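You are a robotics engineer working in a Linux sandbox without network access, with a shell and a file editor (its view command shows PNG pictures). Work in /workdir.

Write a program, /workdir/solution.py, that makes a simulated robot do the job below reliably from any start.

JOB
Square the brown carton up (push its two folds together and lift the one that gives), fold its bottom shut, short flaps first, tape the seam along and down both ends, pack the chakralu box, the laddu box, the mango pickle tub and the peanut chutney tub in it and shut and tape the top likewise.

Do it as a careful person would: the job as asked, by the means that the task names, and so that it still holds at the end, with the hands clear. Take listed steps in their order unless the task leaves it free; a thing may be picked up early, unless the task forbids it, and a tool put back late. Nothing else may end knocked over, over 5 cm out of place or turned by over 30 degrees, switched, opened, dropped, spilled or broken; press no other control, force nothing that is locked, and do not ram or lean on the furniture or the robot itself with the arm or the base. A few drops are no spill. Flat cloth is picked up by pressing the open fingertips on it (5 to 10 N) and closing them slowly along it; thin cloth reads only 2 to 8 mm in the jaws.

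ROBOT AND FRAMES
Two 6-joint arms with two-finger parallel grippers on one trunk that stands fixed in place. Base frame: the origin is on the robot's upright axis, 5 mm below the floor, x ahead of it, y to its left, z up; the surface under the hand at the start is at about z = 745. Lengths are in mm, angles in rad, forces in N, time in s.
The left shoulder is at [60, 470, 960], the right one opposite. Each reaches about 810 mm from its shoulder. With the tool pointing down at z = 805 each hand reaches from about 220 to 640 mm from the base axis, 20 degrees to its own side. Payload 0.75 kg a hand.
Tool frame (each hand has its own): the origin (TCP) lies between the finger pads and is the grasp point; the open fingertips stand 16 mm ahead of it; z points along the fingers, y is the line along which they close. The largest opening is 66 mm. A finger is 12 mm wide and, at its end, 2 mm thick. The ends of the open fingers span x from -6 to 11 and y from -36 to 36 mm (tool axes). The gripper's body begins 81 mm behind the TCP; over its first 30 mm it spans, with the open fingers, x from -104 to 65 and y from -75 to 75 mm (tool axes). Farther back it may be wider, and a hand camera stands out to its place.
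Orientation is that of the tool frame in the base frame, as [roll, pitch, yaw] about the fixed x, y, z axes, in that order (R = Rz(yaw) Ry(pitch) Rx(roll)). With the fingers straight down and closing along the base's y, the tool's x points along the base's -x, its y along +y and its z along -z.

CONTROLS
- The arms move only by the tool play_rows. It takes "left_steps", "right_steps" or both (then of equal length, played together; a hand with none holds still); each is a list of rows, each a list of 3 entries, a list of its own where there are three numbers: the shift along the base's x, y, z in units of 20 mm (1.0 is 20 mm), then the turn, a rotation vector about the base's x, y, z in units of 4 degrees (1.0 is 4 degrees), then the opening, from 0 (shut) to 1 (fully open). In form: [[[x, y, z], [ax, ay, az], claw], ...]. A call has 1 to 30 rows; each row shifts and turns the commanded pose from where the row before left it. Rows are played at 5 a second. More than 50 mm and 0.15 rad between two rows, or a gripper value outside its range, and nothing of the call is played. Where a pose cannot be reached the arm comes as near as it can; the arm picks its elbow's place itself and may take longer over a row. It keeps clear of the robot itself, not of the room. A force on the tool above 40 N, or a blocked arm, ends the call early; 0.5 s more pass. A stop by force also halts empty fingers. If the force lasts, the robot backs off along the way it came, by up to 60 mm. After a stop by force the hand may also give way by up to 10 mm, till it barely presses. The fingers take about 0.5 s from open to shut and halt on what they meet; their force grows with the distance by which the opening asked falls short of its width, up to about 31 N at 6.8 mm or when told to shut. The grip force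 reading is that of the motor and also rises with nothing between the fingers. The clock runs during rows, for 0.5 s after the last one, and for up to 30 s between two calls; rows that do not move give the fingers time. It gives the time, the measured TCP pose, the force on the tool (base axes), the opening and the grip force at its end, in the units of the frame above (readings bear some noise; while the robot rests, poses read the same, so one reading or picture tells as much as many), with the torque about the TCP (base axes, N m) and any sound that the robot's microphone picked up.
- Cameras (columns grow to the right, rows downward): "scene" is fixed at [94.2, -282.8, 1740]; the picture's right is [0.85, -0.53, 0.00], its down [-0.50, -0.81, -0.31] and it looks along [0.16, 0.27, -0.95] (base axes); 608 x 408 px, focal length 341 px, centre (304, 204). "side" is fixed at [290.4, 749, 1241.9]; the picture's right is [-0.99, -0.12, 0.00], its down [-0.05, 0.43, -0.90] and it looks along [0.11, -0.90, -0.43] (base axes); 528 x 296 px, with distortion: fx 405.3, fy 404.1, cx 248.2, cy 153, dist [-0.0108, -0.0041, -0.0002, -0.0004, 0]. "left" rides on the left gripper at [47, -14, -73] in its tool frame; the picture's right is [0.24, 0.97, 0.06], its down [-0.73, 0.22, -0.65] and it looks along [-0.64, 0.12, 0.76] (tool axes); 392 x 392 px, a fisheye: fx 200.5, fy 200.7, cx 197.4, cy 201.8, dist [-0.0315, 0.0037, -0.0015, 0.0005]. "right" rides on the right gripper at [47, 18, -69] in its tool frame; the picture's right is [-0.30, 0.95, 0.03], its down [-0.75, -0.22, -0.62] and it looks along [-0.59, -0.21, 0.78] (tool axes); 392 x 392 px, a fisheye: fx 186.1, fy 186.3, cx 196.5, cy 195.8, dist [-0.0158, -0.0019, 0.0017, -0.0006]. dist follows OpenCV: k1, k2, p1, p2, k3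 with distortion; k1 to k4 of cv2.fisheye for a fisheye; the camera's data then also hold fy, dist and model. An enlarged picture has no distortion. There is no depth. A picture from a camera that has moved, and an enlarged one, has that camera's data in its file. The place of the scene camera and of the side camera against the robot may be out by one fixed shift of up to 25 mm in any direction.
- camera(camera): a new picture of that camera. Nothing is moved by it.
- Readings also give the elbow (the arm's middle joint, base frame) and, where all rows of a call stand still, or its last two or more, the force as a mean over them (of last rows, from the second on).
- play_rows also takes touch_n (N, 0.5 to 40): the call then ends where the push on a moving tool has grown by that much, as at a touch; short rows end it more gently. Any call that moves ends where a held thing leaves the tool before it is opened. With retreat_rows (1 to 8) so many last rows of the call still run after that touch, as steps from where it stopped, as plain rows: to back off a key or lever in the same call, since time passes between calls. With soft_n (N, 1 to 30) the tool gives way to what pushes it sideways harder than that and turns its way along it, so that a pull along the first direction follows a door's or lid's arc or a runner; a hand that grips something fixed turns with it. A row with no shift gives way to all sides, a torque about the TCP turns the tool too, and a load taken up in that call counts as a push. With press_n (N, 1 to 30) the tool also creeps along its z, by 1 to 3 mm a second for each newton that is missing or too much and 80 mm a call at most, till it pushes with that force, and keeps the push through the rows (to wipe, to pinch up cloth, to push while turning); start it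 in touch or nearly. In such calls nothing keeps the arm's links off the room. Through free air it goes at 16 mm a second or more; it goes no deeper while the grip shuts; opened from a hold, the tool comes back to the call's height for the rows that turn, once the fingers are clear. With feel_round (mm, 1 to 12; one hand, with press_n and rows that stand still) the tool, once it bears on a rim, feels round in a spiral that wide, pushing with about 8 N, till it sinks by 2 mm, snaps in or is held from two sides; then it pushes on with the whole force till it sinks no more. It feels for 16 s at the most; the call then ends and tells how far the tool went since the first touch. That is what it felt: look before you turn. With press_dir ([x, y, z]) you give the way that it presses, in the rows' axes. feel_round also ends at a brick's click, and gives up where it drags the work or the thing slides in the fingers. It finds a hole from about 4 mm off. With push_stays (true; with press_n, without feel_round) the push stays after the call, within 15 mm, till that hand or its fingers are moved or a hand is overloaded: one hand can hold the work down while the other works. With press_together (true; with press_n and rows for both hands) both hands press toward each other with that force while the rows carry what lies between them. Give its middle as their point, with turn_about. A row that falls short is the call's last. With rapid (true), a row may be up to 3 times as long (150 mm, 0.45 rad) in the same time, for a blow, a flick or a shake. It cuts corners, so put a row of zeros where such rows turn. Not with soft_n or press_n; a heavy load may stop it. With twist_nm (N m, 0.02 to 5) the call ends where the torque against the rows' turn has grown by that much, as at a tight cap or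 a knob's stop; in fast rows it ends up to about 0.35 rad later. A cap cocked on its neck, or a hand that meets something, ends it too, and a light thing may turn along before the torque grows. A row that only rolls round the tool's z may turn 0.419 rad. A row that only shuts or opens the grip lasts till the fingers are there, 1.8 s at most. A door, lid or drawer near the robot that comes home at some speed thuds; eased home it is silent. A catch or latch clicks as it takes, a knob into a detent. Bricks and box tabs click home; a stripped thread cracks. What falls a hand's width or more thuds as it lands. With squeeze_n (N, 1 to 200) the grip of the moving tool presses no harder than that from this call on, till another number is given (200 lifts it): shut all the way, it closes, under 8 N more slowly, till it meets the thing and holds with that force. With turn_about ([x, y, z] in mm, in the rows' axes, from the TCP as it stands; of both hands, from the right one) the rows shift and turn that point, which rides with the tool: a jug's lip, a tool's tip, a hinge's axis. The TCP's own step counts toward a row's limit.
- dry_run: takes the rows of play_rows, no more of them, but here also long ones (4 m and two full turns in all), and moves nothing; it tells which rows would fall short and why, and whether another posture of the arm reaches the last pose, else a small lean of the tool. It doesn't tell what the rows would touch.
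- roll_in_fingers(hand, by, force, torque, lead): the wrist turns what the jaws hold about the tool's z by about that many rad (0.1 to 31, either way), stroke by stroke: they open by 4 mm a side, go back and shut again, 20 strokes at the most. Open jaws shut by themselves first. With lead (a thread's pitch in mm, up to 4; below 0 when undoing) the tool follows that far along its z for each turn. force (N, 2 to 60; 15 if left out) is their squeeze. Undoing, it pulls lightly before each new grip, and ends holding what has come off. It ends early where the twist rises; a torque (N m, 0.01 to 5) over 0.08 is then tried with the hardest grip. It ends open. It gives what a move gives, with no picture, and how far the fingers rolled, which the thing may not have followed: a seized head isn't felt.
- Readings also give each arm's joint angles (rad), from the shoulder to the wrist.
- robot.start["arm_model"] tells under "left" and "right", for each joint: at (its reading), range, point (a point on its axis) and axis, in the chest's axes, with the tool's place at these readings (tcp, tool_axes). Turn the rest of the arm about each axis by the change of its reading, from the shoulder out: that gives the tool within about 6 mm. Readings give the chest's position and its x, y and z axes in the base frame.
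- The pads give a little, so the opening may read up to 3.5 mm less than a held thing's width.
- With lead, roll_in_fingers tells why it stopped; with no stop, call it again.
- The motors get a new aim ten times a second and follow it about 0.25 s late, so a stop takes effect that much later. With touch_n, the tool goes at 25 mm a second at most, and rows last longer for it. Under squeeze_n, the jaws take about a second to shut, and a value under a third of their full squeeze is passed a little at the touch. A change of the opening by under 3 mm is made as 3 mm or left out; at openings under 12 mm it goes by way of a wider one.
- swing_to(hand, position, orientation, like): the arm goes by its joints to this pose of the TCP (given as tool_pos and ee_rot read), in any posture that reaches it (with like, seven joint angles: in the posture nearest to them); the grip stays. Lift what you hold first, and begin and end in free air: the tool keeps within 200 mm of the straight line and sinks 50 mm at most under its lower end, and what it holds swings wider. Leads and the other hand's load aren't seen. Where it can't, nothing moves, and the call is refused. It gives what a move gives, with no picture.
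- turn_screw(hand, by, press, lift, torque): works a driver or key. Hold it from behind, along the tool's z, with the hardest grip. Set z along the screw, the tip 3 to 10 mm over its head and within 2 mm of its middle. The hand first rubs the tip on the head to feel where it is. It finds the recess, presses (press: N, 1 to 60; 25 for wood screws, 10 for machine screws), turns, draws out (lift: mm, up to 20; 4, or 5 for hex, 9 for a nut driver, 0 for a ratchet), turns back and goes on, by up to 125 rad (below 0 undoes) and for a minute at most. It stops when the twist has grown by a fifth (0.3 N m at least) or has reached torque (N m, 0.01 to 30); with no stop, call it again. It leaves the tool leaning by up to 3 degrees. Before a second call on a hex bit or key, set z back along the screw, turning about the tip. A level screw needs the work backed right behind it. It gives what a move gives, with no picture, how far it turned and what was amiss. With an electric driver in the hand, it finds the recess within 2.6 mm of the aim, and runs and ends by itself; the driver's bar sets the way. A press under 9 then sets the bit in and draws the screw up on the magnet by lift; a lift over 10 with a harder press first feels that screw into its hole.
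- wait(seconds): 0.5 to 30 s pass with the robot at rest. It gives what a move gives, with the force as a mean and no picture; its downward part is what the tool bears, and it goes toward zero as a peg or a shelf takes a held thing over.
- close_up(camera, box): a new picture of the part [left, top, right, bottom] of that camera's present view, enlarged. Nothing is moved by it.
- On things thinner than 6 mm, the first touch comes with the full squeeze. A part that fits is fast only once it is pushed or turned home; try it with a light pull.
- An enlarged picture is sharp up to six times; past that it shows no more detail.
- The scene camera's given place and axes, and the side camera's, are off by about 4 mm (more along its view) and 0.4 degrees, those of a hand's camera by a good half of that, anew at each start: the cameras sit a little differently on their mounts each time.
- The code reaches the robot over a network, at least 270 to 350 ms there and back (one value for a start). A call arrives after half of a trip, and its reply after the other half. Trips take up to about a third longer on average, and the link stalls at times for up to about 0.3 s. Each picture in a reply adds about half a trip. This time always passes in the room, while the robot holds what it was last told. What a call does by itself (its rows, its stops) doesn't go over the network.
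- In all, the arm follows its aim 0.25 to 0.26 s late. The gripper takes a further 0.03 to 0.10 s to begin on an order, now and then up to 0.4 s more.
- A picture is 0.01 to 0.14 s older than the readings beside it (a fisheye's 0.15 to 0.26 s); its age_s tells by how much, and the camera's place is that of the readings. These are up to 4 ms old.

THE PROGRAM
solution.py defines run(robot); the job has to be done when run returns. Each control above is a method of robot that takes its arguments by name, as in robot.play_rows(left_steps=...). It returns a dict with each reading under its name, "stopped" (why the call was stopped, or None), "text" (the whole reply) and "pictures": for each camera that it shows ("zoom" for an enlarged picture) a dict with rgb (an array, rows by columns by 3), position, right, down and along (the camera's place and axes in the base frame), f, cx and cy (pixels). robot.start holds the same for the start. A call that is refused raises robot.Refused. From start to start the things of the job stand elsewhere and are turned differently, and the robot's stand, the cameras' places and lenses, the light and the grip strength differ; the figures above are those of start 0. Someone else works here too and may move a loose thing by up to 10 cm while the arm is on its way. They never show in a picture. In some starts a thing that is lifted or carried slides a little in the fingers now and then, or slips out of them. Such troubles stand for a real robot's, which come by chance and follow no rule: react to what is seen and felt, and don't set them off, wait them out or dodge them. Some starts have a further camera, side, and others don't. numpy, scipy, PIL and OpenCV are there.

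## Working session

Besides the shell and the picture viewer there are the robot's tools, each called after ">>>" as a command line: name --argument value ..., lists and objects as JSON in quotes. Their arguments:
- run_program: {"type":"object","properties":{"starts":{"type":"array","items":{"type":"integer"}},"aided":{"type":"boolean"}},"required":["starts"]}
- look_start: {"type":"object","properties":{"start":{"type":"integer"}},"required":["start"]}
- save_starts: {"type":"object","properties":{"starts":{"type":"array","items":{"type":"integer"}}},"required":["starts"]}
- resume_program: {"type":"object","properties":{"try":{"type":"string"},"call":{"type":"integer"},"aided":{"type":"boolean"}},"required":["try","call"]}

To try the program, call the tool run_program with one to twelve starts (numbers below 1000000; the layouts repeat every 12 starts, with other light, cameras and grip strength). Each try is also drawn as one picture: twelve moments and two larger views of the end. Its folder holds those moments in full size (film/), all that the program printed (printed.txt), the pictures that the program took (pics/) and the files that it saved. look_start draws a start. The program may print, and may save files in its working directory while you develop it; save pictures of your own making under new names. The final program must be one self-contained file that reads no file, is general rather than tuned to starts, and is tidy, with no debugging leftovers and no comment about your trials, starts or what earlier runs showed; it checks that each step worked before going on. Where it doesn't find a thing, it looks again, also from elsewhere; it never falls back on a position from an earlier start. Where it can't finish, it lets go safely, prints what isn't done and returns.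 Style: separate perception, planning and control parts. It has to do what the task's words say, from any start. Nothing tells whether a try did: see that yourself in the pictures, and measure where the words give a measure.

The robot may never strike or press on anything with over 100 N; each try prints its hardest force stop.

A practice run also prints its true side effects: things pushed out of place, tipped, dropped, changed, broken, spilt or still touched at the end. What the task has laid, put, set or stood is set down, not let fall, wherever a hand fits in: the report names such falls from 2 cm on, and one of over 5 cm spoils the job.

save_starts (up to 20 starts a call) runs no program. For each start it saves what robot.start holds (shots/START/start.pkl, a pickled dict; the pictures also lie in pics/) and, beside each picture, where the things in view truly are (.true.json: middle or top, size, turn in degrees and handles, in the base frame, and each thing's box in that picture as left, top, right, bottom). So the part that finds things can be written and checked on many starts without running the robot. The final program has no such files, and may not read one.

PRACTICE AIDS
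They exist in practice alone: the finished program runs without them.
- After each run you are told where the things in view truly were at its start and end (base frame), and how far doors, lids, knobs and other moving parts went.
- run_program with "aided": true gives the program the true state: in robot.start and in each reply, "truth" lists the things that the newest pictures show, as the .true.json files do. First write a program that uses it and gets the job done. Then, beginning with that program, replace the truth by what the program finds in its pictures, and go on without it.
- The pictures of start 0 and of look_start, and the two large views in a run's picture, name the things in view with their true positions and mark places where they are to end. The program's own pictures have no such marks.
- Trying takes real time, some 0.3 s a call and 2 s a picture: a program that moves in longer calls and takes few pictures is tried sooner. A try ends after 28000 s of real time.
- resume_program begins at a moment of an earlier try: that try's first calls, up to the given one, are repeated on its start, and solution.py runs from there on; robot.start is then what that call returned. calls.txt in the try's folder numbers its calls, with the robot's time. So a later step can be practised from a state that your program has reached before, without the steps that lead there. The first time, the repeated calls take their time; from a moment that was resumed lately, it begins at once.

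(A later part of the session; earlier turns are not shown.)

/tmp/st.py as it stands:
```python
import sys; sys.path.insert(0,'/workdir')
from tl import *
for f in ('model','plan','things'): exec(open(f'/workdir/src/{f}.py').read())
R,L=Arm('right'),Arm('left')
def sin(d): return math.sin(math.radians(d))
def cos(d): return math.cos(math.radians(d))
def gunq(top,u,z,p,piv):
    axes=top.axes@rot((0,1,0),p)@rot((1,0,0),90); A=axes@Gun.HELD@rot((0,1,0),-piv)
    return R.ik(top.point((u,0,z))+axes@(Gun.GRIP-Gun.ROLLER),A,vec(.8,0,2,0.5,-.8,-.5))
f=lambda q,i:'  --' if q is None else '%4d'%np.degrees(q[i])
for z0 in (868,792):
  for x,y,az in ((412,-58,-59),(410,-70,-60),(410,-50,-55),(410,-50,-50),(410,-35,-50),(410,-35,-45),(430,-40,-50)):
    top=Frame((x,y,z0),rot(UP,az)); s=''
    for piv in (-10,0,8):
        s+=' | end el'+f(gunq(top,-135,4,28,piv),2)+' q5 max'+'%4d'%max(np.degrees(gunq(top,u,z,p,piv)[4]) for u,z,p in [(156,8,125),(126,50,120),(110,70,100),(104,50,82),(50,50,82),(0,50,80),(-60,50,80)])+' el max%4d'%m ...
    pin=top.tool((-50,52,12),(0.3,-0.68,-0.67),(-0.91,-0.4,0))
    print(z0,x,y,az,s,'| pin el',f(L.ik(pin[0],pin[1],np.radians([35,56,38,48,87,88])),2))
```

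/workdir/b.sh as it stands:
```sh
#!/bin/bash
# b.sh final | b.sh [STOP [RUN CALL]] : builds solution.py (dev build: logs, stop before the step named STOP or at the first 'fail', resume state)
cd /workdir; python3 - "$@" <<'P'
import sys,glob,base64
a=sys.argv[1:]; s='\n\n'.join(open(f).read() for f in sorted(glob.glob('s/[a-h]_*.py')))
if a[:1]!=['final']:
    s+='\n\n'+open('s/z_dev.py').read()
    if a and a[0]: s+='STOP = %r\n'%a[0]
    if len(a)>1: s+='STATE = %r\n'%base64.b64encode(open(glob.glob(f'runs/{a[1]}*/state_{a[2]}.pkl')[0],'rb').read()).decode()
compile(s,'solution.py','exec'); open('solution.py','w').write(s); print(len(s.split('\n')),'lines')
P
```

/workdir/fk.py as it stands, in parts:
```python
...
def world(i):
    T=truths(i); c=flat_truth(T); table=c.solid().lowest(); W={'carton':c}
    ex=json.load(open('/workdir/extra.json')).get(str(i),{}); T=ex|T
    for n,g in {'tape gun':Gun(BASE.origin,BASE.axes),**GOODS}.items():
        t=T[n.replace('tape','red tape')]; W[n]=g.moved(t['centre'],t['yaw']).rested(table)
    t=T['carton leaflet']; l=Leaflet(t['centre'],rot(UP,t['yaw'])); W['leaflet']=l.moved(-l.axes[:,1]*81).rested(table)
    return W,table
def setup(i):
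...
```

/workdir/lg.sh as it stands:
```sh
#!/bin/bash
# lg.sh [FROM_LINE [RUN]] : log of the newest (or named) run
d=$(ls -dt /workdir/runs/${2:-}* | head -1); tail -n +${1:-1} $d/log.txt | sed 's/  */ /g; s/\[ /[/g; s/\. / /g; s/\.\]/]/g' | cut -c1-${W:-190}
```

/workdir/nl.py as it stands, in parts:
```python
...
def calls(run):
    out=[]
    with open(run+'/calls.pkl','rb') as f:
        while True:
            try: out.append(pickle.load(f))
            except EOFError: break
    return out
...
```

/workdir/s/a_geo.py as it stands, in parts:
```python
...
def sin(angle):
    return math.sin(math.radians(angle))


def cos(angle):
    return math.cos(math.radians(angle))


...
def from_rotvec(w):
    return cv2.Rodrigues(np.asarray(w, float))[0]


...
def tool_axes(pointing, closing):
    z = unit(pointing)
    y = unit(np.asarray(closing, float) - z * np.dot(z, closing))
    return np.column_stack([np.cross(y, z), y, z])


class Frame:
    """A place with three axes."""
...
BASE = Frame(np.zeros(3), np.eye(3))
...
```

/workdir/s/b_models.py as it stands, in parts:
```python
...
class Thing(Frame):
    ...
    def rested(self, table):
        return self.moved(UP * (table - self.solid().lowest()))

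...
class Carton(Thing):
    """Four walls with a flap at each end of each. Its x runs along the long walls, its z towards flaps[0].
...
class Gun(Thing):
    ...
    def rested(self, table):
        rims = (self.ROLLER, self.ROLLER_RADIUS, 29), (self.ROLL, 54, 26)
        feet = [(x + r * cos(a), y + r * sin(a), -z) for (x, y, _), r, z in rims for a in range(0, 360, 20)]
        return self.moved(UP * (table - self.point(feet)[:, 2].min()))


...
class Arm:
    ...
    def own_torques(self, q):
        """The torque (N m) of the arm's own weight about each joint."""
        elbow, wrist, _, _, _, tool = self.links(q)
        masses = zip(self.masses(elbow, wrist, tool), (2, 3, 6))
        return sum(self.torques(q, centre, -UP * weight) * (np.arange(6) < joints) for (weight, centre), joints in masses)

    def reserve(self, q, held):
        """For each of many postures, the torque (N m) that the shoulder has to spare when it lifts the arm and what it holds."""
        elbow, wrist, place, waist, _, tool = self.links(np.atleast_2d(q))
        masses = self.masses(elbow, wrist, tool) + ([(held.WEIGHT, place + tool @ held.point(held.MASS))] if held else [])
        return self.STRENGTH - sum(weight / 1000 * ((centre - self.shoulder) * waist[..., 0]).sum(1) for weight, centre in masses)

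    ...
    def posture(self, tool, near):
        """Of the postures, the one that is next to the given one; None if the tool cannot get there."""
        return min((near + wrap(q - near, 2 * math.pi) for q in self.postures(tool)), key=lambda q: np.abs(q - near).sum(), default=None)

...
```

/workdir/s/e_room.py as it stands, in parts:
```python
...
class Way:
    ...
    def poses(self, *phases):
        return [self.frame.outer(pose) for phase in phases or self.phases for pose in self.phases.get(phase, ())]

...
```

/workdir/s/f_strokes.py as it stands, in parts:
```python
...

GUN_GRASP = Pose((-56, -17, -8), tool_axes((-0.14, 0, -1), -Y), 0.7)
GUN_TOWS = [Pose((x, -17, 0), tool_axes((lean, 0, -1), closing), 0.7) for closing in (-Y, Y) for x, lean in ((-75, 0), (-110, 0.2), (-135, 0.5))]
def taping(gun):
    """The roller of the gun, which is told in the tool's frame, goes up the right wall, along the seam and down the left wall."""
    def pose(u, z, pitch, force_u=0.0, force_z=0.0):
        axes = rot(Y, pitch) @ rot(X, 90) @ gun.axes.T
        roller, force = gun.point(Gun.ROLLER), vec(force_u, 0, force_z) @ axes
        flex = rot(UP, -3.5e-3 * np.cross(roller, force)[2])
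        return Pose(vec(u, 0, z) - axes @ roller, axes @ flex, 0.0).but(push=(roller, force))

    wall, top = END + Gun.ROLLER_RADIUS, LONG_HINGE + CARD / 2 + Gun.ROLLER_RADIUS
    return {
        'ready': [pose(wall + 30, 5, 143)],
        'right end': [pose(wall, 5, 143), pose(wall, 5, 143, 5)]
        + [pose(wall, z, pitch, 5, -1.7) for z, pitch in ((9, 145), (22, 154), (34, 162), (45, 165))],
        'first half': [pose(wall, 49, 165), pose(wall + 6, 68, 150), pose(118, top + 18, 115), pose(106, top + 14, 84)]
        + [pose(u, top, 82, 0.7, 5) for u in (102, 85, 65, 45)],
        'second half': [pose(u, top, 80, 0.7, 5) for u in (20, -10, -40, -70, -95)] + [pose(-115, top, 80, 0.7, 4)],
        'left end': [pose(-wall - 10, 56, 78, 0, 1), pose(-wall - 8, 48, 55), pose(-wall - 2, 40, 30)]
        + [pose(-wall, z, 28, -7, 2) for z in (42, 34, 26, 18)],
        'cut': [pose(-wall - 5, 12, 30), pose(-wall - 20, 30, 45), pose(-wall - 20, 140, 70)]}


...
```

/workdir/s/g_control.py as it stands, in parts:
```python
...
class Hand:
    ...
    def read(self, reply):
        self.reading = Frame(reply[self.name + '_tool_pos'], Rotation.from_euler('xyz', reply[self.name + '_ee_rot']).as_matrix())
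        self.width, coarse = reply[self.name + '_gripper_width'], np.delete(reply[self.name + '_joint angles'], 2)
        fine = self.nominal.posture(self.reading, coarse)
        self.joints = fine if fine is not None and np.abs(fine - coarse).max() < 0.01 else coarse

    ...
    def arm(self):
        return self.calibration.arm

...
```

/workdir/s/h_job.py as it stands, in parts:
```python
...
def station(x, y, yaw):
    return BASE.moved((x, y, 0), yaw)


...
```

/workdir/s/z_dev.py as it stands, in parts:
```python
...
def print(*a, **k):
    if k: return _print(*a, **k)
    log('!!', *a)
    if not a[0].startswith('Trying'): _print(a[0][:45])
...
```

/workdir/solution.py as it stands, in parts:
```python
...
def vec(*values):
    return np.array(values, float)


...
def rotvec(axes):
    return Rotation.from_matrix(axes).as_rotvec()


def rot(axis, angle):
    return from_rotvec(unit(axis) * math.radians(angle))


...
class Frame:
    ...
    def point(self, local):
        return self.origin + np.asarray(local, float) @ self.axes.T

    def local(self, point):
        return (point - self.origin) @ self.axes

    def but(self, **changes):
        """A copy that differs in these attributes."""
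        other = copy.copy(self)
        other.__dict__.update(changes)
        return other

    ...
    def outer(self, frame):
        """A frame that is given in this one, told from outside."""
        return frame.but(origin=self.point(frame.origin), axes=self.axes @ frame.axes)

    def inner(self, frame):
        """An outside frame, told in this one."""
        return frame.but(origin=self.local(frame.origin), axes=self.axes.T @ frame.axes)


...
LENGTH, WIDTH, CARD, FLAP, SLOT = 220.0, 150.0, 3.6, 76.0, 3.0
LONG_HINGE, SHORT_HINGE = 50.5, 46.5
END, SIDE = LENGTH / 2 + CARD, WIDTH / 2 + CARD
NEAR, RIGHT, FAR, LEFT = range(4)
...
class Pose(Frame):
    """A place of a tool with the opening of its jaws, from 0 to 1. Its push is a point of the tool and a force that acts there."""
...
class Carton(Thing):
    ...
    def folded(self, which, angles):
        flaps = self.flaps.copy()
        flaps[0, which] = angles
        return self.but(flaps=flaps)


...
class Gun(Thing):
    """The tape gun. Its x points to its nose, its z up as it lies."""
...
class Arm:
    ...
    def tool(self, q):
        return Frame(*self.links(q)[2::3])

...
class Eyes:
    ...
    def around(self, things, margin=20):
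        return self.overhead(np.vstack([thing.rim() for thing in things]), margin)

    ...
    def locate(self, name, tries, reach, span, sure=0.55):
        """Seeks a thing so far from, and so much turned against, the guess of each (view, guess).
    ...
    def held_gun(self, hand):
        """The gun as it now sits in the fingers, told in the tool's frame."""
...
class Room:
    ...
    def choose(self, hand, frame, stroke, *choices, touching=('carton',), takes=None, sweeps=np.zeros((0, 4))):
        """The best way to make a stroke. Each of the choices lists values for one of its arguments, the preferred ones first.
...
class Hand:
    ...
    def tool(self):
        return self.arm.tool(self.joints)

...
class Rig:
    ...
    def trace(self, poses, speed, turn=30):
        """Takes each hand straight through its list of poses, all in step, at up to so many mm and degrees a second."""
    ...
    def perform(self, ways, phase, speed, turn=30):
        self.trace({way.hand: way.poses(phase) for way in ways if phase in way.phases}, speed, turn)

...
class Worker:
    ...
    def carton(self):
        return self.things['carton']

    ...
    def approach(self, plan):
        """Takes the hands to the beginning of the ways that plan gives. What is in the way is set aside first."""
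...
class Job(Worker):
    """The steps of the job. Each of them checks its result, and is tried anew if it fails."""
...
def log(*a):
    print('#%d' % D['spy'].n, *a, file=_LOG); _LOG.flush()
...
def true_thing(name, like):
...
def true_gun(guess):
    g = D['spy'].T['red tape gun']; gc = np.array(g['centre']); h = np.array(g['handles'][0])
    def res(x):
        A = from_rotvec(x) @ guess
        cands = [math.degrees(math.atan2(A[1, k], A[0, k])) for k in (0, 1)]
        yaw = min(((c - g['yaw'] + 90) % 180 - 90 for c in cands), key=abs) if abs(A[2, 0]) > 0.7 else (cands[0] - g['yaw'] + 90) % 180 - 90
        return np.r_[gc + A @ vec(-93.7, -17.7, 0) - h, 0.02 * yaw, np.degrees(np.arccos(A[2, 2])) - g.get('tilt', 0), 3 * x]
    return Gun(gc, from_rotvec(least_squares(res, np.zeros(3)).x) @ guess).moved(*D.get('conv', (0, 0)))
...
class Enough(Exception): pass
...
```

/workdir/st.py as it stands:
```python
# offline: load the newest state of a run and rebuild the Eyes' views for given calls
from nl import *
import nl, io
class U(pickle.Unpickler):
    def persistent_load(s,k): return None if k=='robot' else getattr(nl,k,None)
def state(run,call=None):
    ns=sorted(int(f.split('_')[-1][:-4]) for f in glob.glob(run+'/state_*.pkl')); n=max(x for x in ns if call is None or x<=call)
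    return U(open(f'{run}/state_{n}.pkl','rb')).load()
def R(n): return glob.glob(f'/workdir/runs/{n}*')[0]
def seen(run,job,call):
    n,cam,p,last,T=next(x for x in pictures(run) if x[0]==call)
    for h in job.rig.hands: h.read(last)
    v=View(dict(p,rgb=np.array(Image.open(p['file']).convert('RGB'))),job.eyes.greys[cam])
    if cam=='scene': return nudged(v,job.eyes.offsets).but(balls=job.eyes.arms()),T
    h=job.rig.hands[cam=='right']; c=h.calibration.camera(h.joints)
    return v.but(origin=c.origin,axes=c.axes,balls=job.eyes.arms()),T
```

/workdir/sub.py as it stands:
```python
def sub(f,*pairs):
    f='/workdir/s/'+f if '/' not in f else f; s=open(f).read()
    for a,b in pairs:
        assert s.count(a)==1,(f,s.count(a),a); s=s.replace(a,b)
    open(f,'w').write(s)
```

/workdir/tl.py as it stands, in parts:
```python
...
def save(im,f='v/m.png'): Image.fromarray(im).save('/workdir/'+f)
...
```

```bash
cd /workdir && cat > x/tp1.py <<'E'
def _lay(self):
    rig, h = self.rig, self.right
    roller, holder = self.approach(lambda: [self.room.choose(self.right, self.carton, taping, [self.right.held]),
                                            self.room.choose(self.left, self.carton, holding_the_flaps_down, (1, -1))])
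    rig.perform([holder], 'hold', 30)
    shut = self.carton.folded([NEAR, RIGHT, FAR, LEFT], 90)
    self.eyes.locate('carton', [(self.eyes.around([shut], 40), shut)], 25, 8)
    h.held = self.eyes.held_gun(h); S = {}
    def pose(u, z, pitch, force_u=0.0, force_z=0.0):
        gun = h.held
        axes = rot(Y, pitch) @ rot(X, 90) @ gun.axes.T
        roller, force = gun.point(Gun.ROLLER), vec(force_u, 0, force_z) @ axes
        return self.carton.outer(Pose(vec(u, 0, z) - axes @ roller, axes, 0.0).but(push=(roller, force)))
    wall, top = END + Gun.ROLLER_RADIUS, LONG_HINGE + CARD / 2 + Gun.ROLLER_RADIUS
    def go(tag, *poses, speed=20):
        rig.heard = ''; rig.trace({h: [pose(*p) for p in poses]}, speed, 15)
        g = h.tool.outer(h.held); t = true_gun(g.axes); c = true_thing('carton', self.carton) or self.carton
        S.setdefault('ref', h.tool.inner(t)); g0 = h.tool.outer(S['ref'])
        if tag: log('X', tag, self.carton.local(g.point(Gun.ROLLER)).round(), c.local(t.point(Gun.ROLLER)).round(), 'tw', np.degrees(rotvec(t.axes @ g0.axes.T) @ h.tool.axes).round(), 'w%.1f' % h.width,
            'c%.0f' % self.carton.local(c.origin)[0], rig.heard.replace('rip', 'r').replace(', ', ''))
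    go('free', (wall + 8, 8, 143))
    for d in range(4, -15, -3): go('step%d' % d, (wall + d, 8, 143))
    for f in (1.5, 2.5, 3.5):
        go('', (wall + 25, 30, 150), (wall + 25, 5, 143)); go('press%s' % f, (wall, 5, 143), (wall, 5, 143, f))
        go('up%s' % f, *[(wall, z, p, f, -0.35 * f) for z, p in ((9, 145), (22, 154), (34, 162), (47, 165))])
        go('off', (wall + 20, 50, 165))
    go('over', (wall + 20, 85, 150), (110, top + 25, 84)); h.held = self.eyes.held_gun(h)
    go('down', (102, top + 5, 82), (102, top, 82, 0.7, 2)); go('seam2', (45, top, 82, 0.7, 2))
    go('up', (45, top + 25, 82), (102, top + 25, 82)); go('seam5', (102, top, 82, 0.7, 5), (45, top, 82, 0.7, 5))
    rig.perform([holder], 'give way', 35)
    go('seam3', (40, top, 80, 0.7, 3), (-10, top, 80, 0.7, 3)); go('seam1', (-15, top, 80, 0.4, 1), (-60, top, 80, 0.4, 1)); go('seam4', (-65, top, 80, 0.7, 4), (-106, top, 80, 0.7, 4))
    go('lift', (-112, top + 8, 80), (-wall - 8, top + 4, 60), (-wall - 12, 50, 20)); h.held = self.eyes.held_gun(h)
    for p, f in ((18, 1.5), (18, 2.5), (18, 4), (26, 2.5), (26, 4), (32, 2.5), (38, 2.5), (14, 6)):
        go('', (-wall - 15, 46, p)); go('press %s %s' % (p, f), (-wall, 46, p), (-wall, 46, p, -f))
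        go(' down', (-wall, 42, p, -f, 0.35 * f), (-wall, 6, p, -f, 0.35 * f)); go(' off', (-wall - 20, 6, p))
    raise Enough()
Job.lay_tape = _lay
E
./b.sh fail 088_start47 276 && cat x/tp1.py >> solution.py
```

```text
1946 lines
```

>>> resume_program --try "088_start47" --call 276 --aided true

```text
start 47: the program ran to its end; ended at 1079 s after 129 calls; force stops 0; side effects: parcel back bottom is still touched; parcel gun is still touched; picture: runs/089_start47/film.png
truly, at the start (base frame, mm): chakralu box middle [569.0, 262.0, 762.0], turned -157.0 degrees; brown carton inside top [402.0, 43.0, 820.0], turned -79.0 degrees; laddu box middle [435.0, 315.0, 760.0], turned -155.0 degrees; mango pickle tub middle [531.0, -264.0, 761.0], turned -56.0 degrees; peanut chutney tub middle [350.0, -313.0, 761.0], turned -83.0 degrees; brown carton left wall middle [440.0, 85.0, 750.0], turned to 2.0 degrees (shut 90.0, open 0.0); brown carton left bottom flap middle [356.0, 70.0, 750.0], turned to 0.0 degrees (shut 90.0, open 0.0); brown carton front bottom flap middle [359.0, 35.0, 744.0], turned to 0.0 degrees (shut 90.0, open 0.0); brown carton left top flap middle [523.0, 101.0, 750.0], turned to 0.0 degrees (shut 90.0, open 0.0); brown carton back bottom flap middle [386.0, -113.0, 753.0], turned to 0.0 degrees (shut 90.0, open 0.0); brown carton front top flap middle [533.0, 67.0, 744.0], turned to 0.0 degrees (shut 90.0, open 0.0); brown carton right bottom flap middle [396.0, -147.0, 746.0], turned to -0.0 degrees (shut 90.0, open 0.0); brown carton back wall middle [474.0, -96.0, 753.0], turned to 178.0 degrees (shut 90.0, open 0.0); brown carton right wall middle [480.0, -131.0, 746.0], turned to 2.0 degrees (shut 90.0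, open 0.0); brown carton back top flap middle [561.0, -80.0, 753.0], turned to 0.0 degrees (shut 90.0, open 0.0); carton leaflet middle [776.0, 136.0, 874.0], turned -88.0 degrees
truly, at the end (base frame, mm): brown carton middle [354.0, -152.0, 868.0], turned -58.0 degrees; chakralu box middle [569.0, 262.0, 762.0], turned -157.0 degrees; brown carton inside top [419.0, -111.0, 913.0], turned -58.0 degrees; laddu box middle [435.0, 315.0, 760.0], turned -155.0 degrees; mango pickle tub middle [612.0, -310.0, 761.0], turned -56.0 degrees; peanut chutney tub middle [350.0, -313.0, 761.0], turned -83.0 degrees; brown carton back bottom flap middle [452.0, -91.0, 919.0], turned to 90.3 degrees (shut 90.0, open 0.0); brown carton left bottom flap middle [380.0, -49.0, 915.0], turned to 90.0 degrees (shut 90.0, open 0.0); brown carton back wall middle [484.0, -71.0, 868.0], turned to 90.2 degrees (shut 90.0, open 0.0); red tape gun middle [270.0, 118.0, 952.0], turned -67.0 degrees; brown carton front bottom flap middle [386.0, -132.0, 919.0], turned to 90.0 degrees (shut 90.0, open 0.0); brown carton left wall middle [360.0, -16.0, 868.0], turned to 89.8 degrees (shut 90.0, open 0.0); brown carton right bottom flap middle [458.0, -174.0, 915.0], turned to 90.0 degrees (shut 90.0, open 0.0); brown carton back top flap middle [484.0, -71.0, 779.0], turned to 0.8 degrees (shut 90.0, open 0.0); brown carton left top flap middle [360.0, -17.0, 783.0], turned to 0.0 degrees (shut 90.0, open 0.0); brown carton right wall middle [479.0, -206.0, 868.0], turned to 89.8 degrees (shut 90.0, open 0.0)
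truly, parts that move: brown carton left wall turns from 90 (shut) to 0 (open) degrees: 2 at the start, 2 to 135 on the way, 89.8 at the end; brown carton left bottom flap turns from 90 (shut) to 0 (open) degrees: 0 at the start, 0 to 134 on the way, 90 at the end; brown carton front bottom flap turns from 90 (shut) to 0 (open) degrees: 0 at the start, -0.8 to 90.3 on the way, 90 at the end; brown carton left top flap turns from 90 (shut) to 0 (open) degrees: 0 at the start, 0 to 0 on the way, 0 at the end; brown carton back bottom flap turns from 90 (shut) to 0 (open) degrees: 0 at the start, 0 to 90.6 on the way, 90.3 at the end; brown carton front top flap turns from 90 (shut) to 0 (open) degrees: 0 at the start, -0.8 to 1.2 on the way, 0.8 at the end; brown carton right bottom flap turns from 90 (shut) to 0 (open) degrees: -0 at the start, -0 to 130.2 on the way, 90 at the end; brown carton back wall turns from 90 (shut) to 0 (open) degrees: 178 at the start, 45 to 178 on the way, 90.2 at the end
```

```bash
cd /workdir && ./lg.sh 0 089 | grep -E " X |held gun|roller err|!!" | sed 's/^#[0-9]* X //; s/-0\b/0/g'
```

```text
#334 held gun [4.3 0.6 -2.3 0.5 -3.8 0.3] [[94, 145]]
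#334 roller err [3.4 4.7 -3.7]
free [134 2 7] [133 1 11] tw [0 0 0] w21.8 c-2 
step4 [130 0 9] [129 2 12] tw [0 -1 0] w21.8 c-2 
step1 [126 0 9] [126 2 12] tw [0 -1 0] w21.8 c-2 
step-2 [126 1 8] [125 0 11] tw [0 0 0] w21.8 c-2 
step-5 [126 2 7] [126 2 10] tw [0 0 0] w21.8 c-2 
step-8 [125 3 6] [125 5 8] tw [0 -1 -1] w21.8 c-2 
step-11 [124 3 6] [125 1 6] tw [0 0 -1] w21.8 c-2 
step-14 [123 4 8] [125 -1 5] tw [-1 1 -2] w21.8 c-2 r
press1.5 [123 -1 5] [126 -6 2] tw [-1 1 -2] w22.1 c-2 
up1.5 [124 0 46] [126 -2 42] tw [0 0 -2] w22.1 c-2 
off [146 1 51] [149 -2 44] tw [-1 0 -3] w22.1 c-2 
press2.5 [122 0 4] [125 -3 1] tw [-1 1 -2] w22.1 c-2 
up2.5 [124 1 49] [126 -1 43] tw [-1 0 -3] w22.1 c-2 
off [145 1 49] [148 -3 43] tw [-1 1 -3] w22.1 c-2 
press3.5 [122 -1 3] [127 -6 -3] tw [-1 1 -3] w22.1 c-2 
up3.5 [121 0 50] [128 -23 40] tw [-4 6 -3] w22.1 c-2 
off [146 2 49] [152 -23 38] tw [-5 6 -3] w22.1 c-2 
over [110 2 91] [109 6 91] tw [-1 -2 0] w21.8 c-2 
#359 held gun [2.1 0.7 -3.7 0.2 -1.4 0.3] [[57, 82]]
#359 roller err [0.3 3.1 -1.3]
down [98 1 61] [96 3 65] tw [-2 -2 0] w21.6 c-2 
seam2 [42 -1 61] [42 2 64] tw [-2 -2 0] w21.6 c-2 snapr
up [102 2 89] [101 6 92] tw [0 -2 0] w21.6 c-2 
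seam5 [47 1 61] [46 1 65] tw [-1 -1 0] w21.6 c-2 rrr
seam3 [-10 -1 61] [-11 1 64] tw [0 -1 0] w21.6 c-2 rr
seam1 [-63 0 61] [-64 1 64] tw [-1 -1 0] w21.6 c-2 
seam4 [-104 2 61] [-108 3 64] tw [-1 -1 1] w21.6 c-2 snaprr
lift [-138 0 48] [-142 2 47] tw [0 -2 0] w21.6 c-2 
#373 held gun [0.6 1.4 1 0.7 0.1 0.8] [[118, 170]]
#373 roller err [4 4.5 0.3]
press 18 1.5 [-123 2 44] [-127 3 44] tw [-1 -2 1] w21.8 c-2 
down [-123 0 2] [-127 2 -1] tw [-1 -2 2] w21.8 c-2 
off [-147 -1 5] [-151 -1 3] tw [0 -1 2] w21.8 c-2 
press 18 2.5 [-122 1 43] [-126 0 41] tw [0 -1 2] w21.8 c-2 
down [-122 1 -1] [-128 0 -6] tw [0 -1 3] w21.8 c-2 
off [-148 0 4] [-153 -2 0] tw [0 -1 2] w21.8 c-2 
press 18 4 [-119 0 43] [-127 -3 34] tw [1 0 4] w22.5 c-2 
down [-115 0 -3] [-129 -15 -17] tw [5 4 5] w22.7 c-2 
off [-146 1 3] [-159 -14 -10] tw [4 4 5] w22.7 c-2 
press 26 2.5 [-119 3 46] [-135 -11 34] tw [5 4 5] w22.7 c-2 
down [-117 1 2] [-132 -14 -8] tw [4 4 4] w22.7 c-2 
off [-148 0 5] [-162 -14 -7] tw [5 4 5] w22.7 c-2 
press 26 4 [-113 3 46] [-130 -12 33] tw [5 4 5] w22.7 c-2 
down [-113 0 0] [-128 -16 -11] tw [5 5 5] w22.7 c-2 
off [-148 0 5] [-162 -16 -5] tw [4 4 5] w22.7 c-2 
press 32 2.5 [-117 3 47] [-133 -12 37] tw [4 4 5] w22.7 c-2 
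down [-116 1 3] [-133 -14 -7] tw [5 4 5] w22.7 c-2 
off [-146 1 7] [-163 -15 -4] tw [5 4 5] w22.7 c-2 
press 38 2.5 [-116 2 47] [-134 -12 37] tw [4 4 5] w22.7 c-2 
down [-116 1 3] [-132 -14 -6] tw [5 4 5] w22.7 c-2 
off [-146 0 7] [-164 -16 -1] tw [5 4 5] w22.7 c-2 
press 14 6 [-110 0 45] [-130 -24 23] tw [5 7 7] w22.9 c-2 
down [-110 -2 -7] [-128 -25 -27] tw [5 7 7] w22.9 c-2 
off [-144 -1 5] [-163 -25 -16] tw [4 7 7] w22.9 c-2 
```

```bash
cd /workdir
cat pv.py; ls runs/089_start47/pics | grep png | tr '\n' ' '; ls v | head -50
```

```text
# pv.py RUN scale cols calls... : sheet of the program's pictures (d suffix: draw things of the latest state)
from st import *
run=R(sys.argv[1]); P={p[0]:p for p in pictures(run)}
sheet([np.array(Image.open(P[int(n)][2]['file']).convert('RGB')) for n in sys.argv[4:]],int(sys.argv[3]),float(sys.argv[2]))
325_zoom.png 332_zoom.png 336_zoom.png 343_zoom.png 346_right.png 351_right.png 361_zoom.png 364_zoom.png 366_right.png 370_right.png 384_zoom.png 386_zoom.png 387_zoom.png 413_zoom.png 428_zoom.png a.png
all.png
cal0.pkl
cal1.pkl
cal10.pkl
cal2.pkl
cal23.pkl
cal3.pkl
cal4.pkl
cal5.pkl
cal6.pkl
cal7.pkl
cal8.pkl
cal9.pkl
m.png
```

```bash
cd /workdir && python3 - <<'E'
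from PIL import Image
d='runs/089_start47/pics/'
ims=[Image.open(d+f).convert('RGB') for f in ('366_right.png','387_zoom.png','413_zoom.png','428_zoom.png')]
print([i.size for i in ims])
H=520; ims=[i.resize((int(i.width*H/i.height),H),Image.LANCZOS) for i in ims]
W=max(ims[0].width+ims[1].width,ims[2].width+ims[3].width); m=Image.new('RGB',(W,2*H)); m.paste(ims[0],(0,0)); m.paste(ims[1],(ims[0].width,0)); m.paste(ims[2],(0,H)); m.paste(ims[3],(ims[2].width,H)); m.save('v/m.png')
E
```

```text
[(392, 392), (608, 408), (608, 408), (608, 408)]
```

View /workdir/v/m.png

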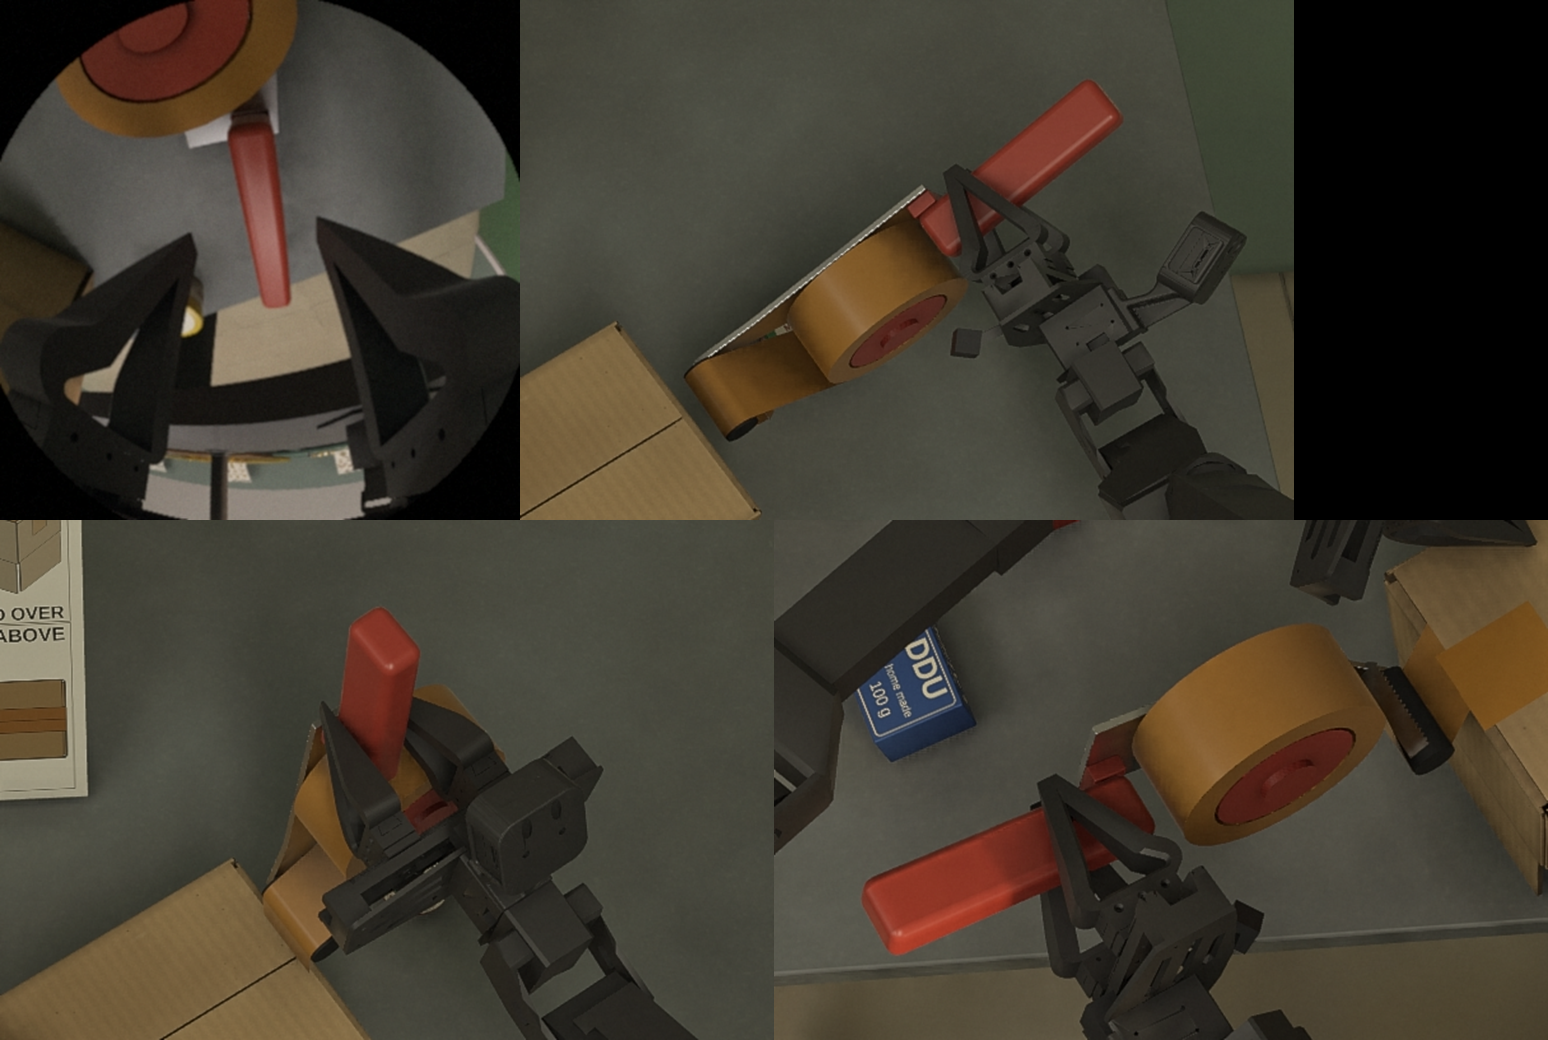

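```bash
cd /workdir && cat > t16.py <<'E'
from st import *
run=R(sys.argv[1]); job=state(R(sys.argv[2]),int(sys.argv[3]))[0]; h=job.right; c=job.carton
tags={int(l.split()[0][1:]):l.split(' X ')[1].split('[')[0].strip() for l in open(run+'/log.txt') if ' X ' in l}
told=h.told
for n,name,kw,r in calls(run):
    if name=='swing_to' and kw['hand']=='right': told=Frame(kw['position'],Rotation.from_euler('xyz',kw['orientation']).as_matrix())
    for d,w,g in kw.get('right_steps',[]): told=Frame(told.origin+np.array(d)*20,from_rotvec(np.radians(w)*4)@told.axes)
    if n in tags:
        h.read(r); qt=h.nominal.posture(told,h.joints); e=h.joints-qt-h.SAG_PER_NM*h.arm.own_torques(h.joints)
        print(tags[n],np.degrees(e).round(1),'F',(np.array(r['right_ft_force'])@c.axes).round(),'Mz %.2f'%(np.array(r['right_moment'])@h.tool.axes[:,2]))
E
python3 t16.py 089 088_start47 276 | sed 's/  */ /g; s/\[ /[/g; s/\. / /g; s/\.\]/]/g' | head -48
```

```text
free [0 2.1 -0.2 0.2 -0.2 -1.1] F [6 8 -13] Mz -0.24
step4 [-0.1 1.7 -0.1 -0.6 0.3 -0.4] F [7 8 -12] Mz -0.24
step1 [-0.1 1.7 -0.1 -0.5 0.4 -0.4] F [7 10 -13] Mz -0.25
step-2 [-0.3 1.8 -0.2 -0.5 0.3 -0.7] F [8 9 -13] Mz -0.35
step-5 [-0.4 1.9 -0.3 -0.1 0.3 -1.1] F [8 8 -11] Mz -0.37
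step-8 [-0.5 1.9 -0.2 0.3 0.4 -1.6] F [9 10 -11] Mz -0.46
step-11 [-0.8 2 -0.4 -0.1 0.5 -1.4] F [11 9 -12] Mz -0.46
step-14 [-0.9 1.8 -0.5 0.2 0.6 -1.6] F [11 8 -12] Mz -0.51
press1.5 [-0.3 1.4 -0.1 -0.2 0.5 -1.2] F [5 9 -10] Mz -0.21
up1.5 [0 2 0.6 -0.1 0.3 -1.7] F [1 0 -14] Mz -0.33
off [0.1 -0.9 0.5 -0.4 0.3 -1.1] F [-7 -8 -0] Mz -0.28
press2.5 [-0.3 1.5 -0.4 0.2 0.5 -1.5] F [7 7 -9] Mz -0.43
up2.5 [-0.2 2.1 0.2 -0 -0.2 -1.7] F [0 0 -13] Mz -0.29
off [0.2 -0.6 0.4 -0.5 0.1 -1.2] F [-8 -8 1] Mz -0.32
press3.5 [-0.7 1.4 -0.5 0 0.3 -1.8] F [7 8 -10] Mz -0.55
up3.5 [-0.2 1.9 0.4 0.2 -0 -1.9] F [2 2 -14] Mz -0.35
off [0.4 -0.5 0.2 -0.2 0.3 -1.2] F [-7 -9 1] Mz -0.29
over [-0.4 2 0.5 -1.1 0.2 1.6] F [2 3 -12] Mz 0.12
down [-0.3 -0.4 -0.4 -0.5 0.2 0.9] F [1 0 3] Mz 0.05
seam2 [-0.4 -0.7 0.6 -0.8 0.4 1.3] F [3 -9 -2] Mz 0.06
up [-0.1 2 0.1 -1.5 -0.4 1.8] F [-0 12 -6] Mz 0.17
seam5 [-0.7 -1.5 0.3 -1.8 -0.6 1.3] F [4 -7 7] Mz -0.14
seam3 [-0.3 -1 0.5 -0.3 0.1 0.2] F [5 -9 1] Mz -0.03
seam1 [-0.3 -0.5 1 -0.7 0.5 1.6] F [7 -9 -4] Mz 0.12
seam4 [-0.7 -1.4 0.4 -1.6 0.3 0.9] F [6 -8 2] Mz -0.15
lift [-0.2 -1.1 1.4 -0.1 0.4 2.5] F [13 -10 -2] Mz 0.35
press 18 1.5 [0.2 2.1 0 0.1 0.4 2 ] F [-15 11 -9] Mz 0.40
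down [0.2 -0.7 0.2 0.2 0 1.8] F [0 0 0] Mz 0.49
off [-0.1 -1.1 1.3 0.3 0 1.9] F [14 -11 -1] Mz 0.33
press 18 2.5 [0.4 1.7 0.3 -0.1 0.5 2.5] F [-9 7 -8] Mz 0.51
down [0.3 -0.6 -0.2 0.3 0.5 1.9] F [-2 1 1] Mz 0.46
off [-0.1 -0.8 0.8 0.5 -0.1 1.8] F [13 -11 -1] Mz 0.34
press 18 4 [0.6 1.3 0.4 -0.3 0.2 3 ] F [-12 8 -8] Mz 0.57
down [0.2 -0.8 0.2 0.3 0.4 1.9] F [-3 1 0] Mz 0.47
off [-0.3 -1.1 1.5 -0.1 0 2.4] F [12 -10 0] Mz 0.45
press 26 2.5 [0.2 1.8 -0.1 0.3 0.3 1.7] F [-11 10 -6] Mz 0.40
down [0 -0.7 -0 0.5 0.2 1.3] F [-1 2 1] Mz 0.37
off [-0.1 -0.8 1 0.2 -0.2 1.9] F [13 -10 -1] Mz 0.30
press 26 4 [0.1 1.3 0.3 0.1 0.5 1.9] F [-11 11 -7] Mz 0.49
down [0.1 -0.8 -0.4 1.1 0.5 0.7] F [-1 2 0] Mz 0.38
off [-0.2 -0.7 0.6 0.6 0 1.3] F [13 -11 -1] Mz 0.35
press 32 2.5 [0 1.5 0.1 0.3 0.4 2 ] F [-10 9 -6] Mz 0.41
down [0 -0.9 0.2 0.6 0.4 1.1] F [0 -1 0] Mz 0.26
off [-0.3 -1.1 1.1 0.1 0.3 1.7] F [12 -10 -2] Mz 0.28
press 38 2.5 [0.1 1.5 0.3 0.6 0.6 1.6] F [-11 11 -6] Mz 0.33
down [-0 -0.9 0.4 0.3 0.3 1.4] F [-1 1 1] Mz 0.36
off [-0.2 -1 1 0.2 0.2 1.6] F [11 -9 -3] Mz 0.27
press 14 6 [0.4 0.4 0.6 0.4 0.4 2.4] F [-11 8 -6] Mz 0.47
```

```bash
cd /workdir && cat > t15.py <<'E'
from fk import *
def tp(gun,lp,part):
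    def pose(u, z, pitch):
        axes = rot(Y, pitch) @ rot(X, 90) @ gun.axes.T
        return Pose(vec(u, 0, z) - axes @ gun.point(Gun.ROLLER), axes, 0.0)
    wall, top = END + 12, LONG_HINGE + CARD / 2 + 12
    a=[pose(wall+20,5,143),pose(wall,5,143),pose(wall,50,150),pose(wall+6,72,130),pose(106,top+10,80),pose(0,top,80)]
    b=[pose(-110,top,80),pose(-wall-8,66,55),pose(-wall-6,46,lp),pose(-wall-3,6,lp),pose(-wall-15,30,lp+17)]
    return {'ready':{'r':a,'l':b,'b':a+b}[part]}
r,job=setup(8); W,table=world(8); room=job.room; room.table=table; job.things['leaflet']=world(3)[0]['leaflet']; Rr=job.right
def ev(st,top,lean,x0,lp,part='b'):
    c=st.outer(Carton((0,0,0),np.eye(3),90))
    if top: c.flaps=np.array([[0]*4,[90.]*4])
    job.things['carton']=c=c.rested(room.table).folded([0,1,2,3],[52,80,52,80])
    G=Pose((x0,-17,-4),tool_axes((sin(lean),0,-cos(lean)),-Y),0.7)
    Rr.held=G.inner(Gun(BASE.origin,BASE.axes)); Rr.width=20
    try: w=room.choose(Rr,c,tp,[Rr.held],[lp],[part]); return w.gap,w.ease,w.hand.arm.reserve(w.path,Rr.held).min()
    except Failed: return -9,-9,-9
if __name__=='__main__':
 for lean,x0 in ((25,-46),(35,-46),(45,-46),(50,-48)):
  for lp in (28,20):
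    ok=[]
    for x in range(360,481,20):
      for y in range(-80,-321,-30):
        for yaw in range(-30,-81,-7):
            a=ev(station(x,y,yaw),1,lean,x0,lp)
            if a[0]<7 or a[1]<0.12: continue
            b=ev(station(x,y,yaw),0,lean,x0,lp)
            if b[0]>=7 and b[1]>=0.12: ok.append((x,y,yaw))
    ok.sort(key=lambda s:math.hypot(s[0]-421,s[1]+110,3*(s[2]+57.5)))
    print(lean,lp,len(ok),np.mean(ok,0).round() if ok else '',*['%d,%d,%d'%s for s in ok[:12]])
E
time python3 t15.py
```

```text
25 28 0 
25 20 0 
35 28 112 [ 409. -246.  -55.] 420,-140,-51 440,-140,-51 400,-140,-51 400,-110,-44 400,-80,-44 400,-140,-44 380,-110,-44 420,-170,-51 380,-80,-44 380,-140,-44 440,-170,-51 400,-170,-51
35 20 23 [ 460. -278.  -65.] 460,-200,-58 480,-200,-58 460,-230,-58 480,-230,-58 480,-230,-65 440,-260,-65 460,-260,-58 460,-260,-65 480,-260,-58 480,-260,-65 440,-290,-65 460,-290,-58
45 28 122 [ 401. -257.  -60.] 420,-140,-51 400,-140,-51 380,-140,-51 380,-110,-44 420,-170,-51 380,-140,-44 400,-170,-51 360,-140,-51 360,-110,-44 380,-170,-51 360,-140,-44 380,-170,-44
45 20 24 [ 438. -298.  -70.] 460,-230,-58 440,-260,-65 460,-260,-58 460,-260,-65 480,-260,-65 440,-290,-65 420,-290,-72 460,-290,-65 440,-290,-72 400,-290,-72 460,-290,-72 480,-290,-65
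50 28 96 [ 398. -259.  -60.] 380,-110,-44 420,-170,-51 380,-140,-44 400,-170,-51 360,-110,-44 380,-170,-51 360,-140,-44 380,-170,-44 360,-170,-51 420,-200,-58 440,-200,-58 420,-200,-51
50 20 23 [ 426. -302.  -70.] 420,-260,-65 440,-260,-65 460,-260,-65 420,-290,-65 440,-290,-65 420,-290,-72 460,-290,-65 440,-290,-72 400,-290,-72 380,-290,-72 480,-290,-65 420,-320,-65
real	0m22.908s
user	0m22.539s
sys	0m0.091s
```

```bash
cd /workdir && python3 - <<'E'
from sub import sub
sub('f_strokes.py',("GUN_GRASP = Pose((-56, -17, -8), tool_axes((-0.14, 0, -1), -Y), 0.7)","GUN_GRASP = Pose((-45, -17, -5), tool_axes((0.93, 0, -1), -Y), 0.7)"),
("((9, 145), (22, 154), (34, 162), (45, 165))]","((9, 144), (22, 148), (34, 152), (47, 155))]"),
("[pose(wall, 49, 165), pose(wall + 6, 68, 150), pose(118, top + 18, 115), pose(106, top + 14, 84)]","[pose(wall, 51, 155), pose(wall + 6, 68, 145), pose(118, top + 16, 115), pose(106, top + 12, 84)]"),
("for z in (42, 34, 26, 18)]","for z in (42, 30, 18, 6)]"),("pose(-wall - 5, 12, 30), ","pose(-wall - 5, 6, 30), "),("pose(-wall - 20, 140, 70)","pose(-wall - 20, 90, 60)"))
E
cat > t17.py <<'E'
from t10 import *
r,job=setup(8); W,table=world(8); job.room.table=table; job.things['leaflet']=world(3)[0]['leaflet']
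for yaw in eval(sys.argv[1]):
  for x in (400,420,440):
    for y in (-110,-135,-160,-185):
        a,b=ev(job,station(x,y,yaw),0),ev(job,station(x,y,yaw),1)
        print(x,y,yaw,*['%s%s%s'%(p,k,'' if v[0]<0 else '(%.0f %.2f)'%v[:2]) for p,d in (('b',a),('t',b)) for k,v in d.items() if v[0]<7 or v[1]<0.12])
E
python3 t17.py "(-47,-52)" > /tmp/a.txt & python3 t17.py "(-57,)" > /tmp/b.txt; wait; cat /tmp/a.txt /tmp/b.txt
```

```text
400 -110 -47 bslider(12 0.04) bwedge bhold tslidel twedge
400 -135 -47 bslider(12 0.07) bwedge bhold tslidel twedge thold(11 0.10)
400 -160 -47 bslider(12 0.08) bwedge bhold tslidel twedge tnear thold
400 -185 -47 bslider(12 0.09) bwedge bhold tslidel tfar twedge tnear thold
420 -110 -47 bslider bwedge bhold tslidel twedge ttape(12 0.08)
420 -135 -47 bslider bwedge btape(12 0.12) bhold tslidel twedge ttape(12 0.08) thold
420 -160 -47 bslider bwedge btape(12 0.11) bhold tslidel twedge tnear ttape(12 0.07) thold
420 -185 -47 bshortl(12 0.06) bslider bwedge btape(12 0.09) bhold tslidel tfar twedge tnear ttape(12 0.06) thold
440 -110 -47 bslider bwedge btape bhold tslidel tslider(12 0.04) twedge ttape
440 -135 -47 bslider bwedge btape bhold tslidel twedge ttape thold
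440 -160 -47 bslider bwedge btape bhold tslidel twedge tnear ttape thold
440 -185 -47 bshortl bslider bwedge(12 0.03) btape bhold tslidel tshortl(12 0.06) twedge(12 0.04) tnear ttape thold
400 -110 -52 bwedge(12 0.08) btape tslidel twedge(12 0.09) ttape
400 -135 -52 bwedge(12 0.04) tslidel twedge(12 0.05)
400 -160 -52 bwedge bhold tslidel twedge
400 -185 -52 bwedge bhold(12 0.03) tslidel twedge thold
420 -110 -52 bslider(12 0.08) bwedge(12 0.05) btape tslidel twedge(12 0.05) ttape
420 -135 -52 bslider(12 0.10) bwedge tslidel twedge ttape(12 0.11)
420 -160 -52 bslider(12 0.11) bwedge bhold(12 0.11) tslidel twedge thold(12 0.11)
420 -185 -52 bshortl(12 0.01) bslider(12 0.11) bwedge bhold tslidel twedge tnear thold
440 -110 -52 bslider bwedge btape twedge ttape
440 -135 -52 bslider bwedge twedge ttape(12 0.09) thold(12 0.12)
440 -160 -52 bslider bwedge bhold twedge thold
440 -185 -52 bshortl bslider bwedge bhold tshortl(12 0.00) twedge tnear ttape(12 0.11) thold
400 -110 -57 btape tslidel ttape
400 -135 -57 btape tslidel ttape
400 -160 -57 bwedge(12 0.10) bhold(12 0.06) tslidel twedge(12 0.10) ttape(12 0.12) thold(12 0.09)
400 -185 -57 bshortl(12 0.09) bwedge(12 0.05) bhold tslidel twedge(12 0.06) thold
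420 -110 -57 btape ttape
420 -135 -57 bwedge(12 0.11) btape bhold(12 0.09) twedge(12 0.11) ttape thold(12 0.10)
420 -160 -57 bwedge(12 0.07) bhold twedge(12 0.07) ttape(12 0.10) thold
420 -185 -57 bshortl bwedge bhold tshortl(12 0.11) twedge thold
440 -110 -57 bslider(12 0.12) bwedge(12 0.12) btape bhold(12 0.09) ttape thold(12 0.10)
440 -135 -57 bwedge(12 0.08) btape bhold twedge(12 0.08) ttape thold
440 -160 -57 bshortl(12 0.10) bwedge(12 0.03) btape(12 0.11) bhold twedge(12 0.04) ttape(12 0.07) thold
440 -185 -57 bshortl bwedge bhold tshortl twedge thold
```

```bash
cd /workdir && cat t13.py; cat > t18.py <<'E'
from t10 import *
r,job=setup(8); W,table=world(8); room=job.room; room.table=table; job.things['leaflet']=world(3)[0]['leaflet']; L,Rr=job.left,job.right
for top in (0,1):
    c=station(412,-145,-51).outer(Carton((0,0,0),np.eye(3),90)); c.flaps=np.array([[52,80,52,80],[90.*top]*4]); job.things['carton']=c=c.rested(table)
    Rr.held=GUN_GRASP.inner(Gun(BASE.origin,BASE.axes)); Rr.width=20
    for w in (room.choose(Rr,c,taping,[Rr.held]),room.choose(L,c,holding_the_flaps_down,(1,-1))):
        q=w.path[0]
        for name in w.phases:
            for p in w.poses(name): q=w.hand.arm.posture(p,q)
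            print(top,name,np.degrees(q).round().astype(int).tolist(),'res %.1f'%w.hand.arm.reserve(q,w.hand.held)[0],end='; ')
        print('\n  min',w.hand.arm.reserve(w.path,w.hand.held).min().round(2),w.ease)
E
python3 t18.py
```

```text
from fk import *
r,job=setup(8); W,table=world(8); room=job.room; room.table=table; L,Rr=job.left,job.right
for x,y,yaw in eval(sys.argv[1]):
  for top in (0,1):
    c=station(x,y,yaw).outer(Carton((0,0,0),np.eye(3),90))
    if top: c.flaps=np.array([[0]*4,[90.]*4])
    job.things['carton']=c=c.rested(table).folded([0,1,2,3],[52,80,52,80]); Rr.held=GUN_GRASP.inner(Gun(BASE.origin,BASE.axes)); Rr.width=20
    t=room.choose(Rr,c,taping,[Rr.held]); h=room.choose(L,c,holding_the_flaps_down,(1,-1))
    def gap(pl,pr):
        a=L.arm.balls(L.arm.posture(pl,h.path[0]),pl.grip*66)[0]; b=Rr.balls(Rr.arm.posture(pr,t.path[len(t.path)//2]))[0]
        return (np.linalg.norm(a[:,None,:3]-b[:,:3],axis=2)-a[:,3:]-b[:,3]).min()
    up=lambda p:p.moved(UP*(c.origin[2]+55-p.point(Pose.TIP)[2]))
    print(top,'hold',[round(gap(up(h.poses('hold')[-1]),p)) for p in t.poses('first half')[-3:]],'give',[round(gap(p,t.poses('first half')[-1])) for p in h.poses('give way')[:2]],'beside',[round(gap(up(h.poses('give way')[-1]),p)) for p in t.poses('second half','left end','cut')],t.why)Traceback (most recent call last):
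  File "/workdir/fk.py", line 11, in ch
    try: return _ch(room,*a,**k)
                ~~~^^^^^^^^^^^^^
  File "/workdir/s/e_room.py", line 106, in choose
    raise Failed(f'the {hand.name} hand has no room or reach for {stroke.__name__.replace("_", " ")}')
nl.Failed: the left hand has no room or reach for holding the flaps down

During handling of the above exception, another exception occurred:

Traceback (most recent call last):
  File "/workdir/t18.py", line 6, in <module>
    for w in (room.choose(Rr,c,taping,[Rr.held]),room.choose(L,c,holding_the_flaps_down,(1,-1))):
                                                 ~~~~~~~~~~~^^^^^^^^^^^^^^^^^^^^^^^^^^^^^^^^^^^
  File "/workdir/fk.py", line 12, in ch
    except Failed as e: raise Failed(str(e)+str([(w.why,round(w.ease,2)) for w in sorted(SEEN,key=lambda w:-w.gap)[:1]]))
                        ^^^^^^^^^^^^^^^^^^^^^^^^^^^^^^^^^^^^^^^^^^^^^^^^^^^^^^^^^^^^^^^^^^^^^^^^^^^^^^^^^^^^^^^^^^^^^^^^^
nl.Failed: the left hand has no room or reach for holding the flaps down[]
```

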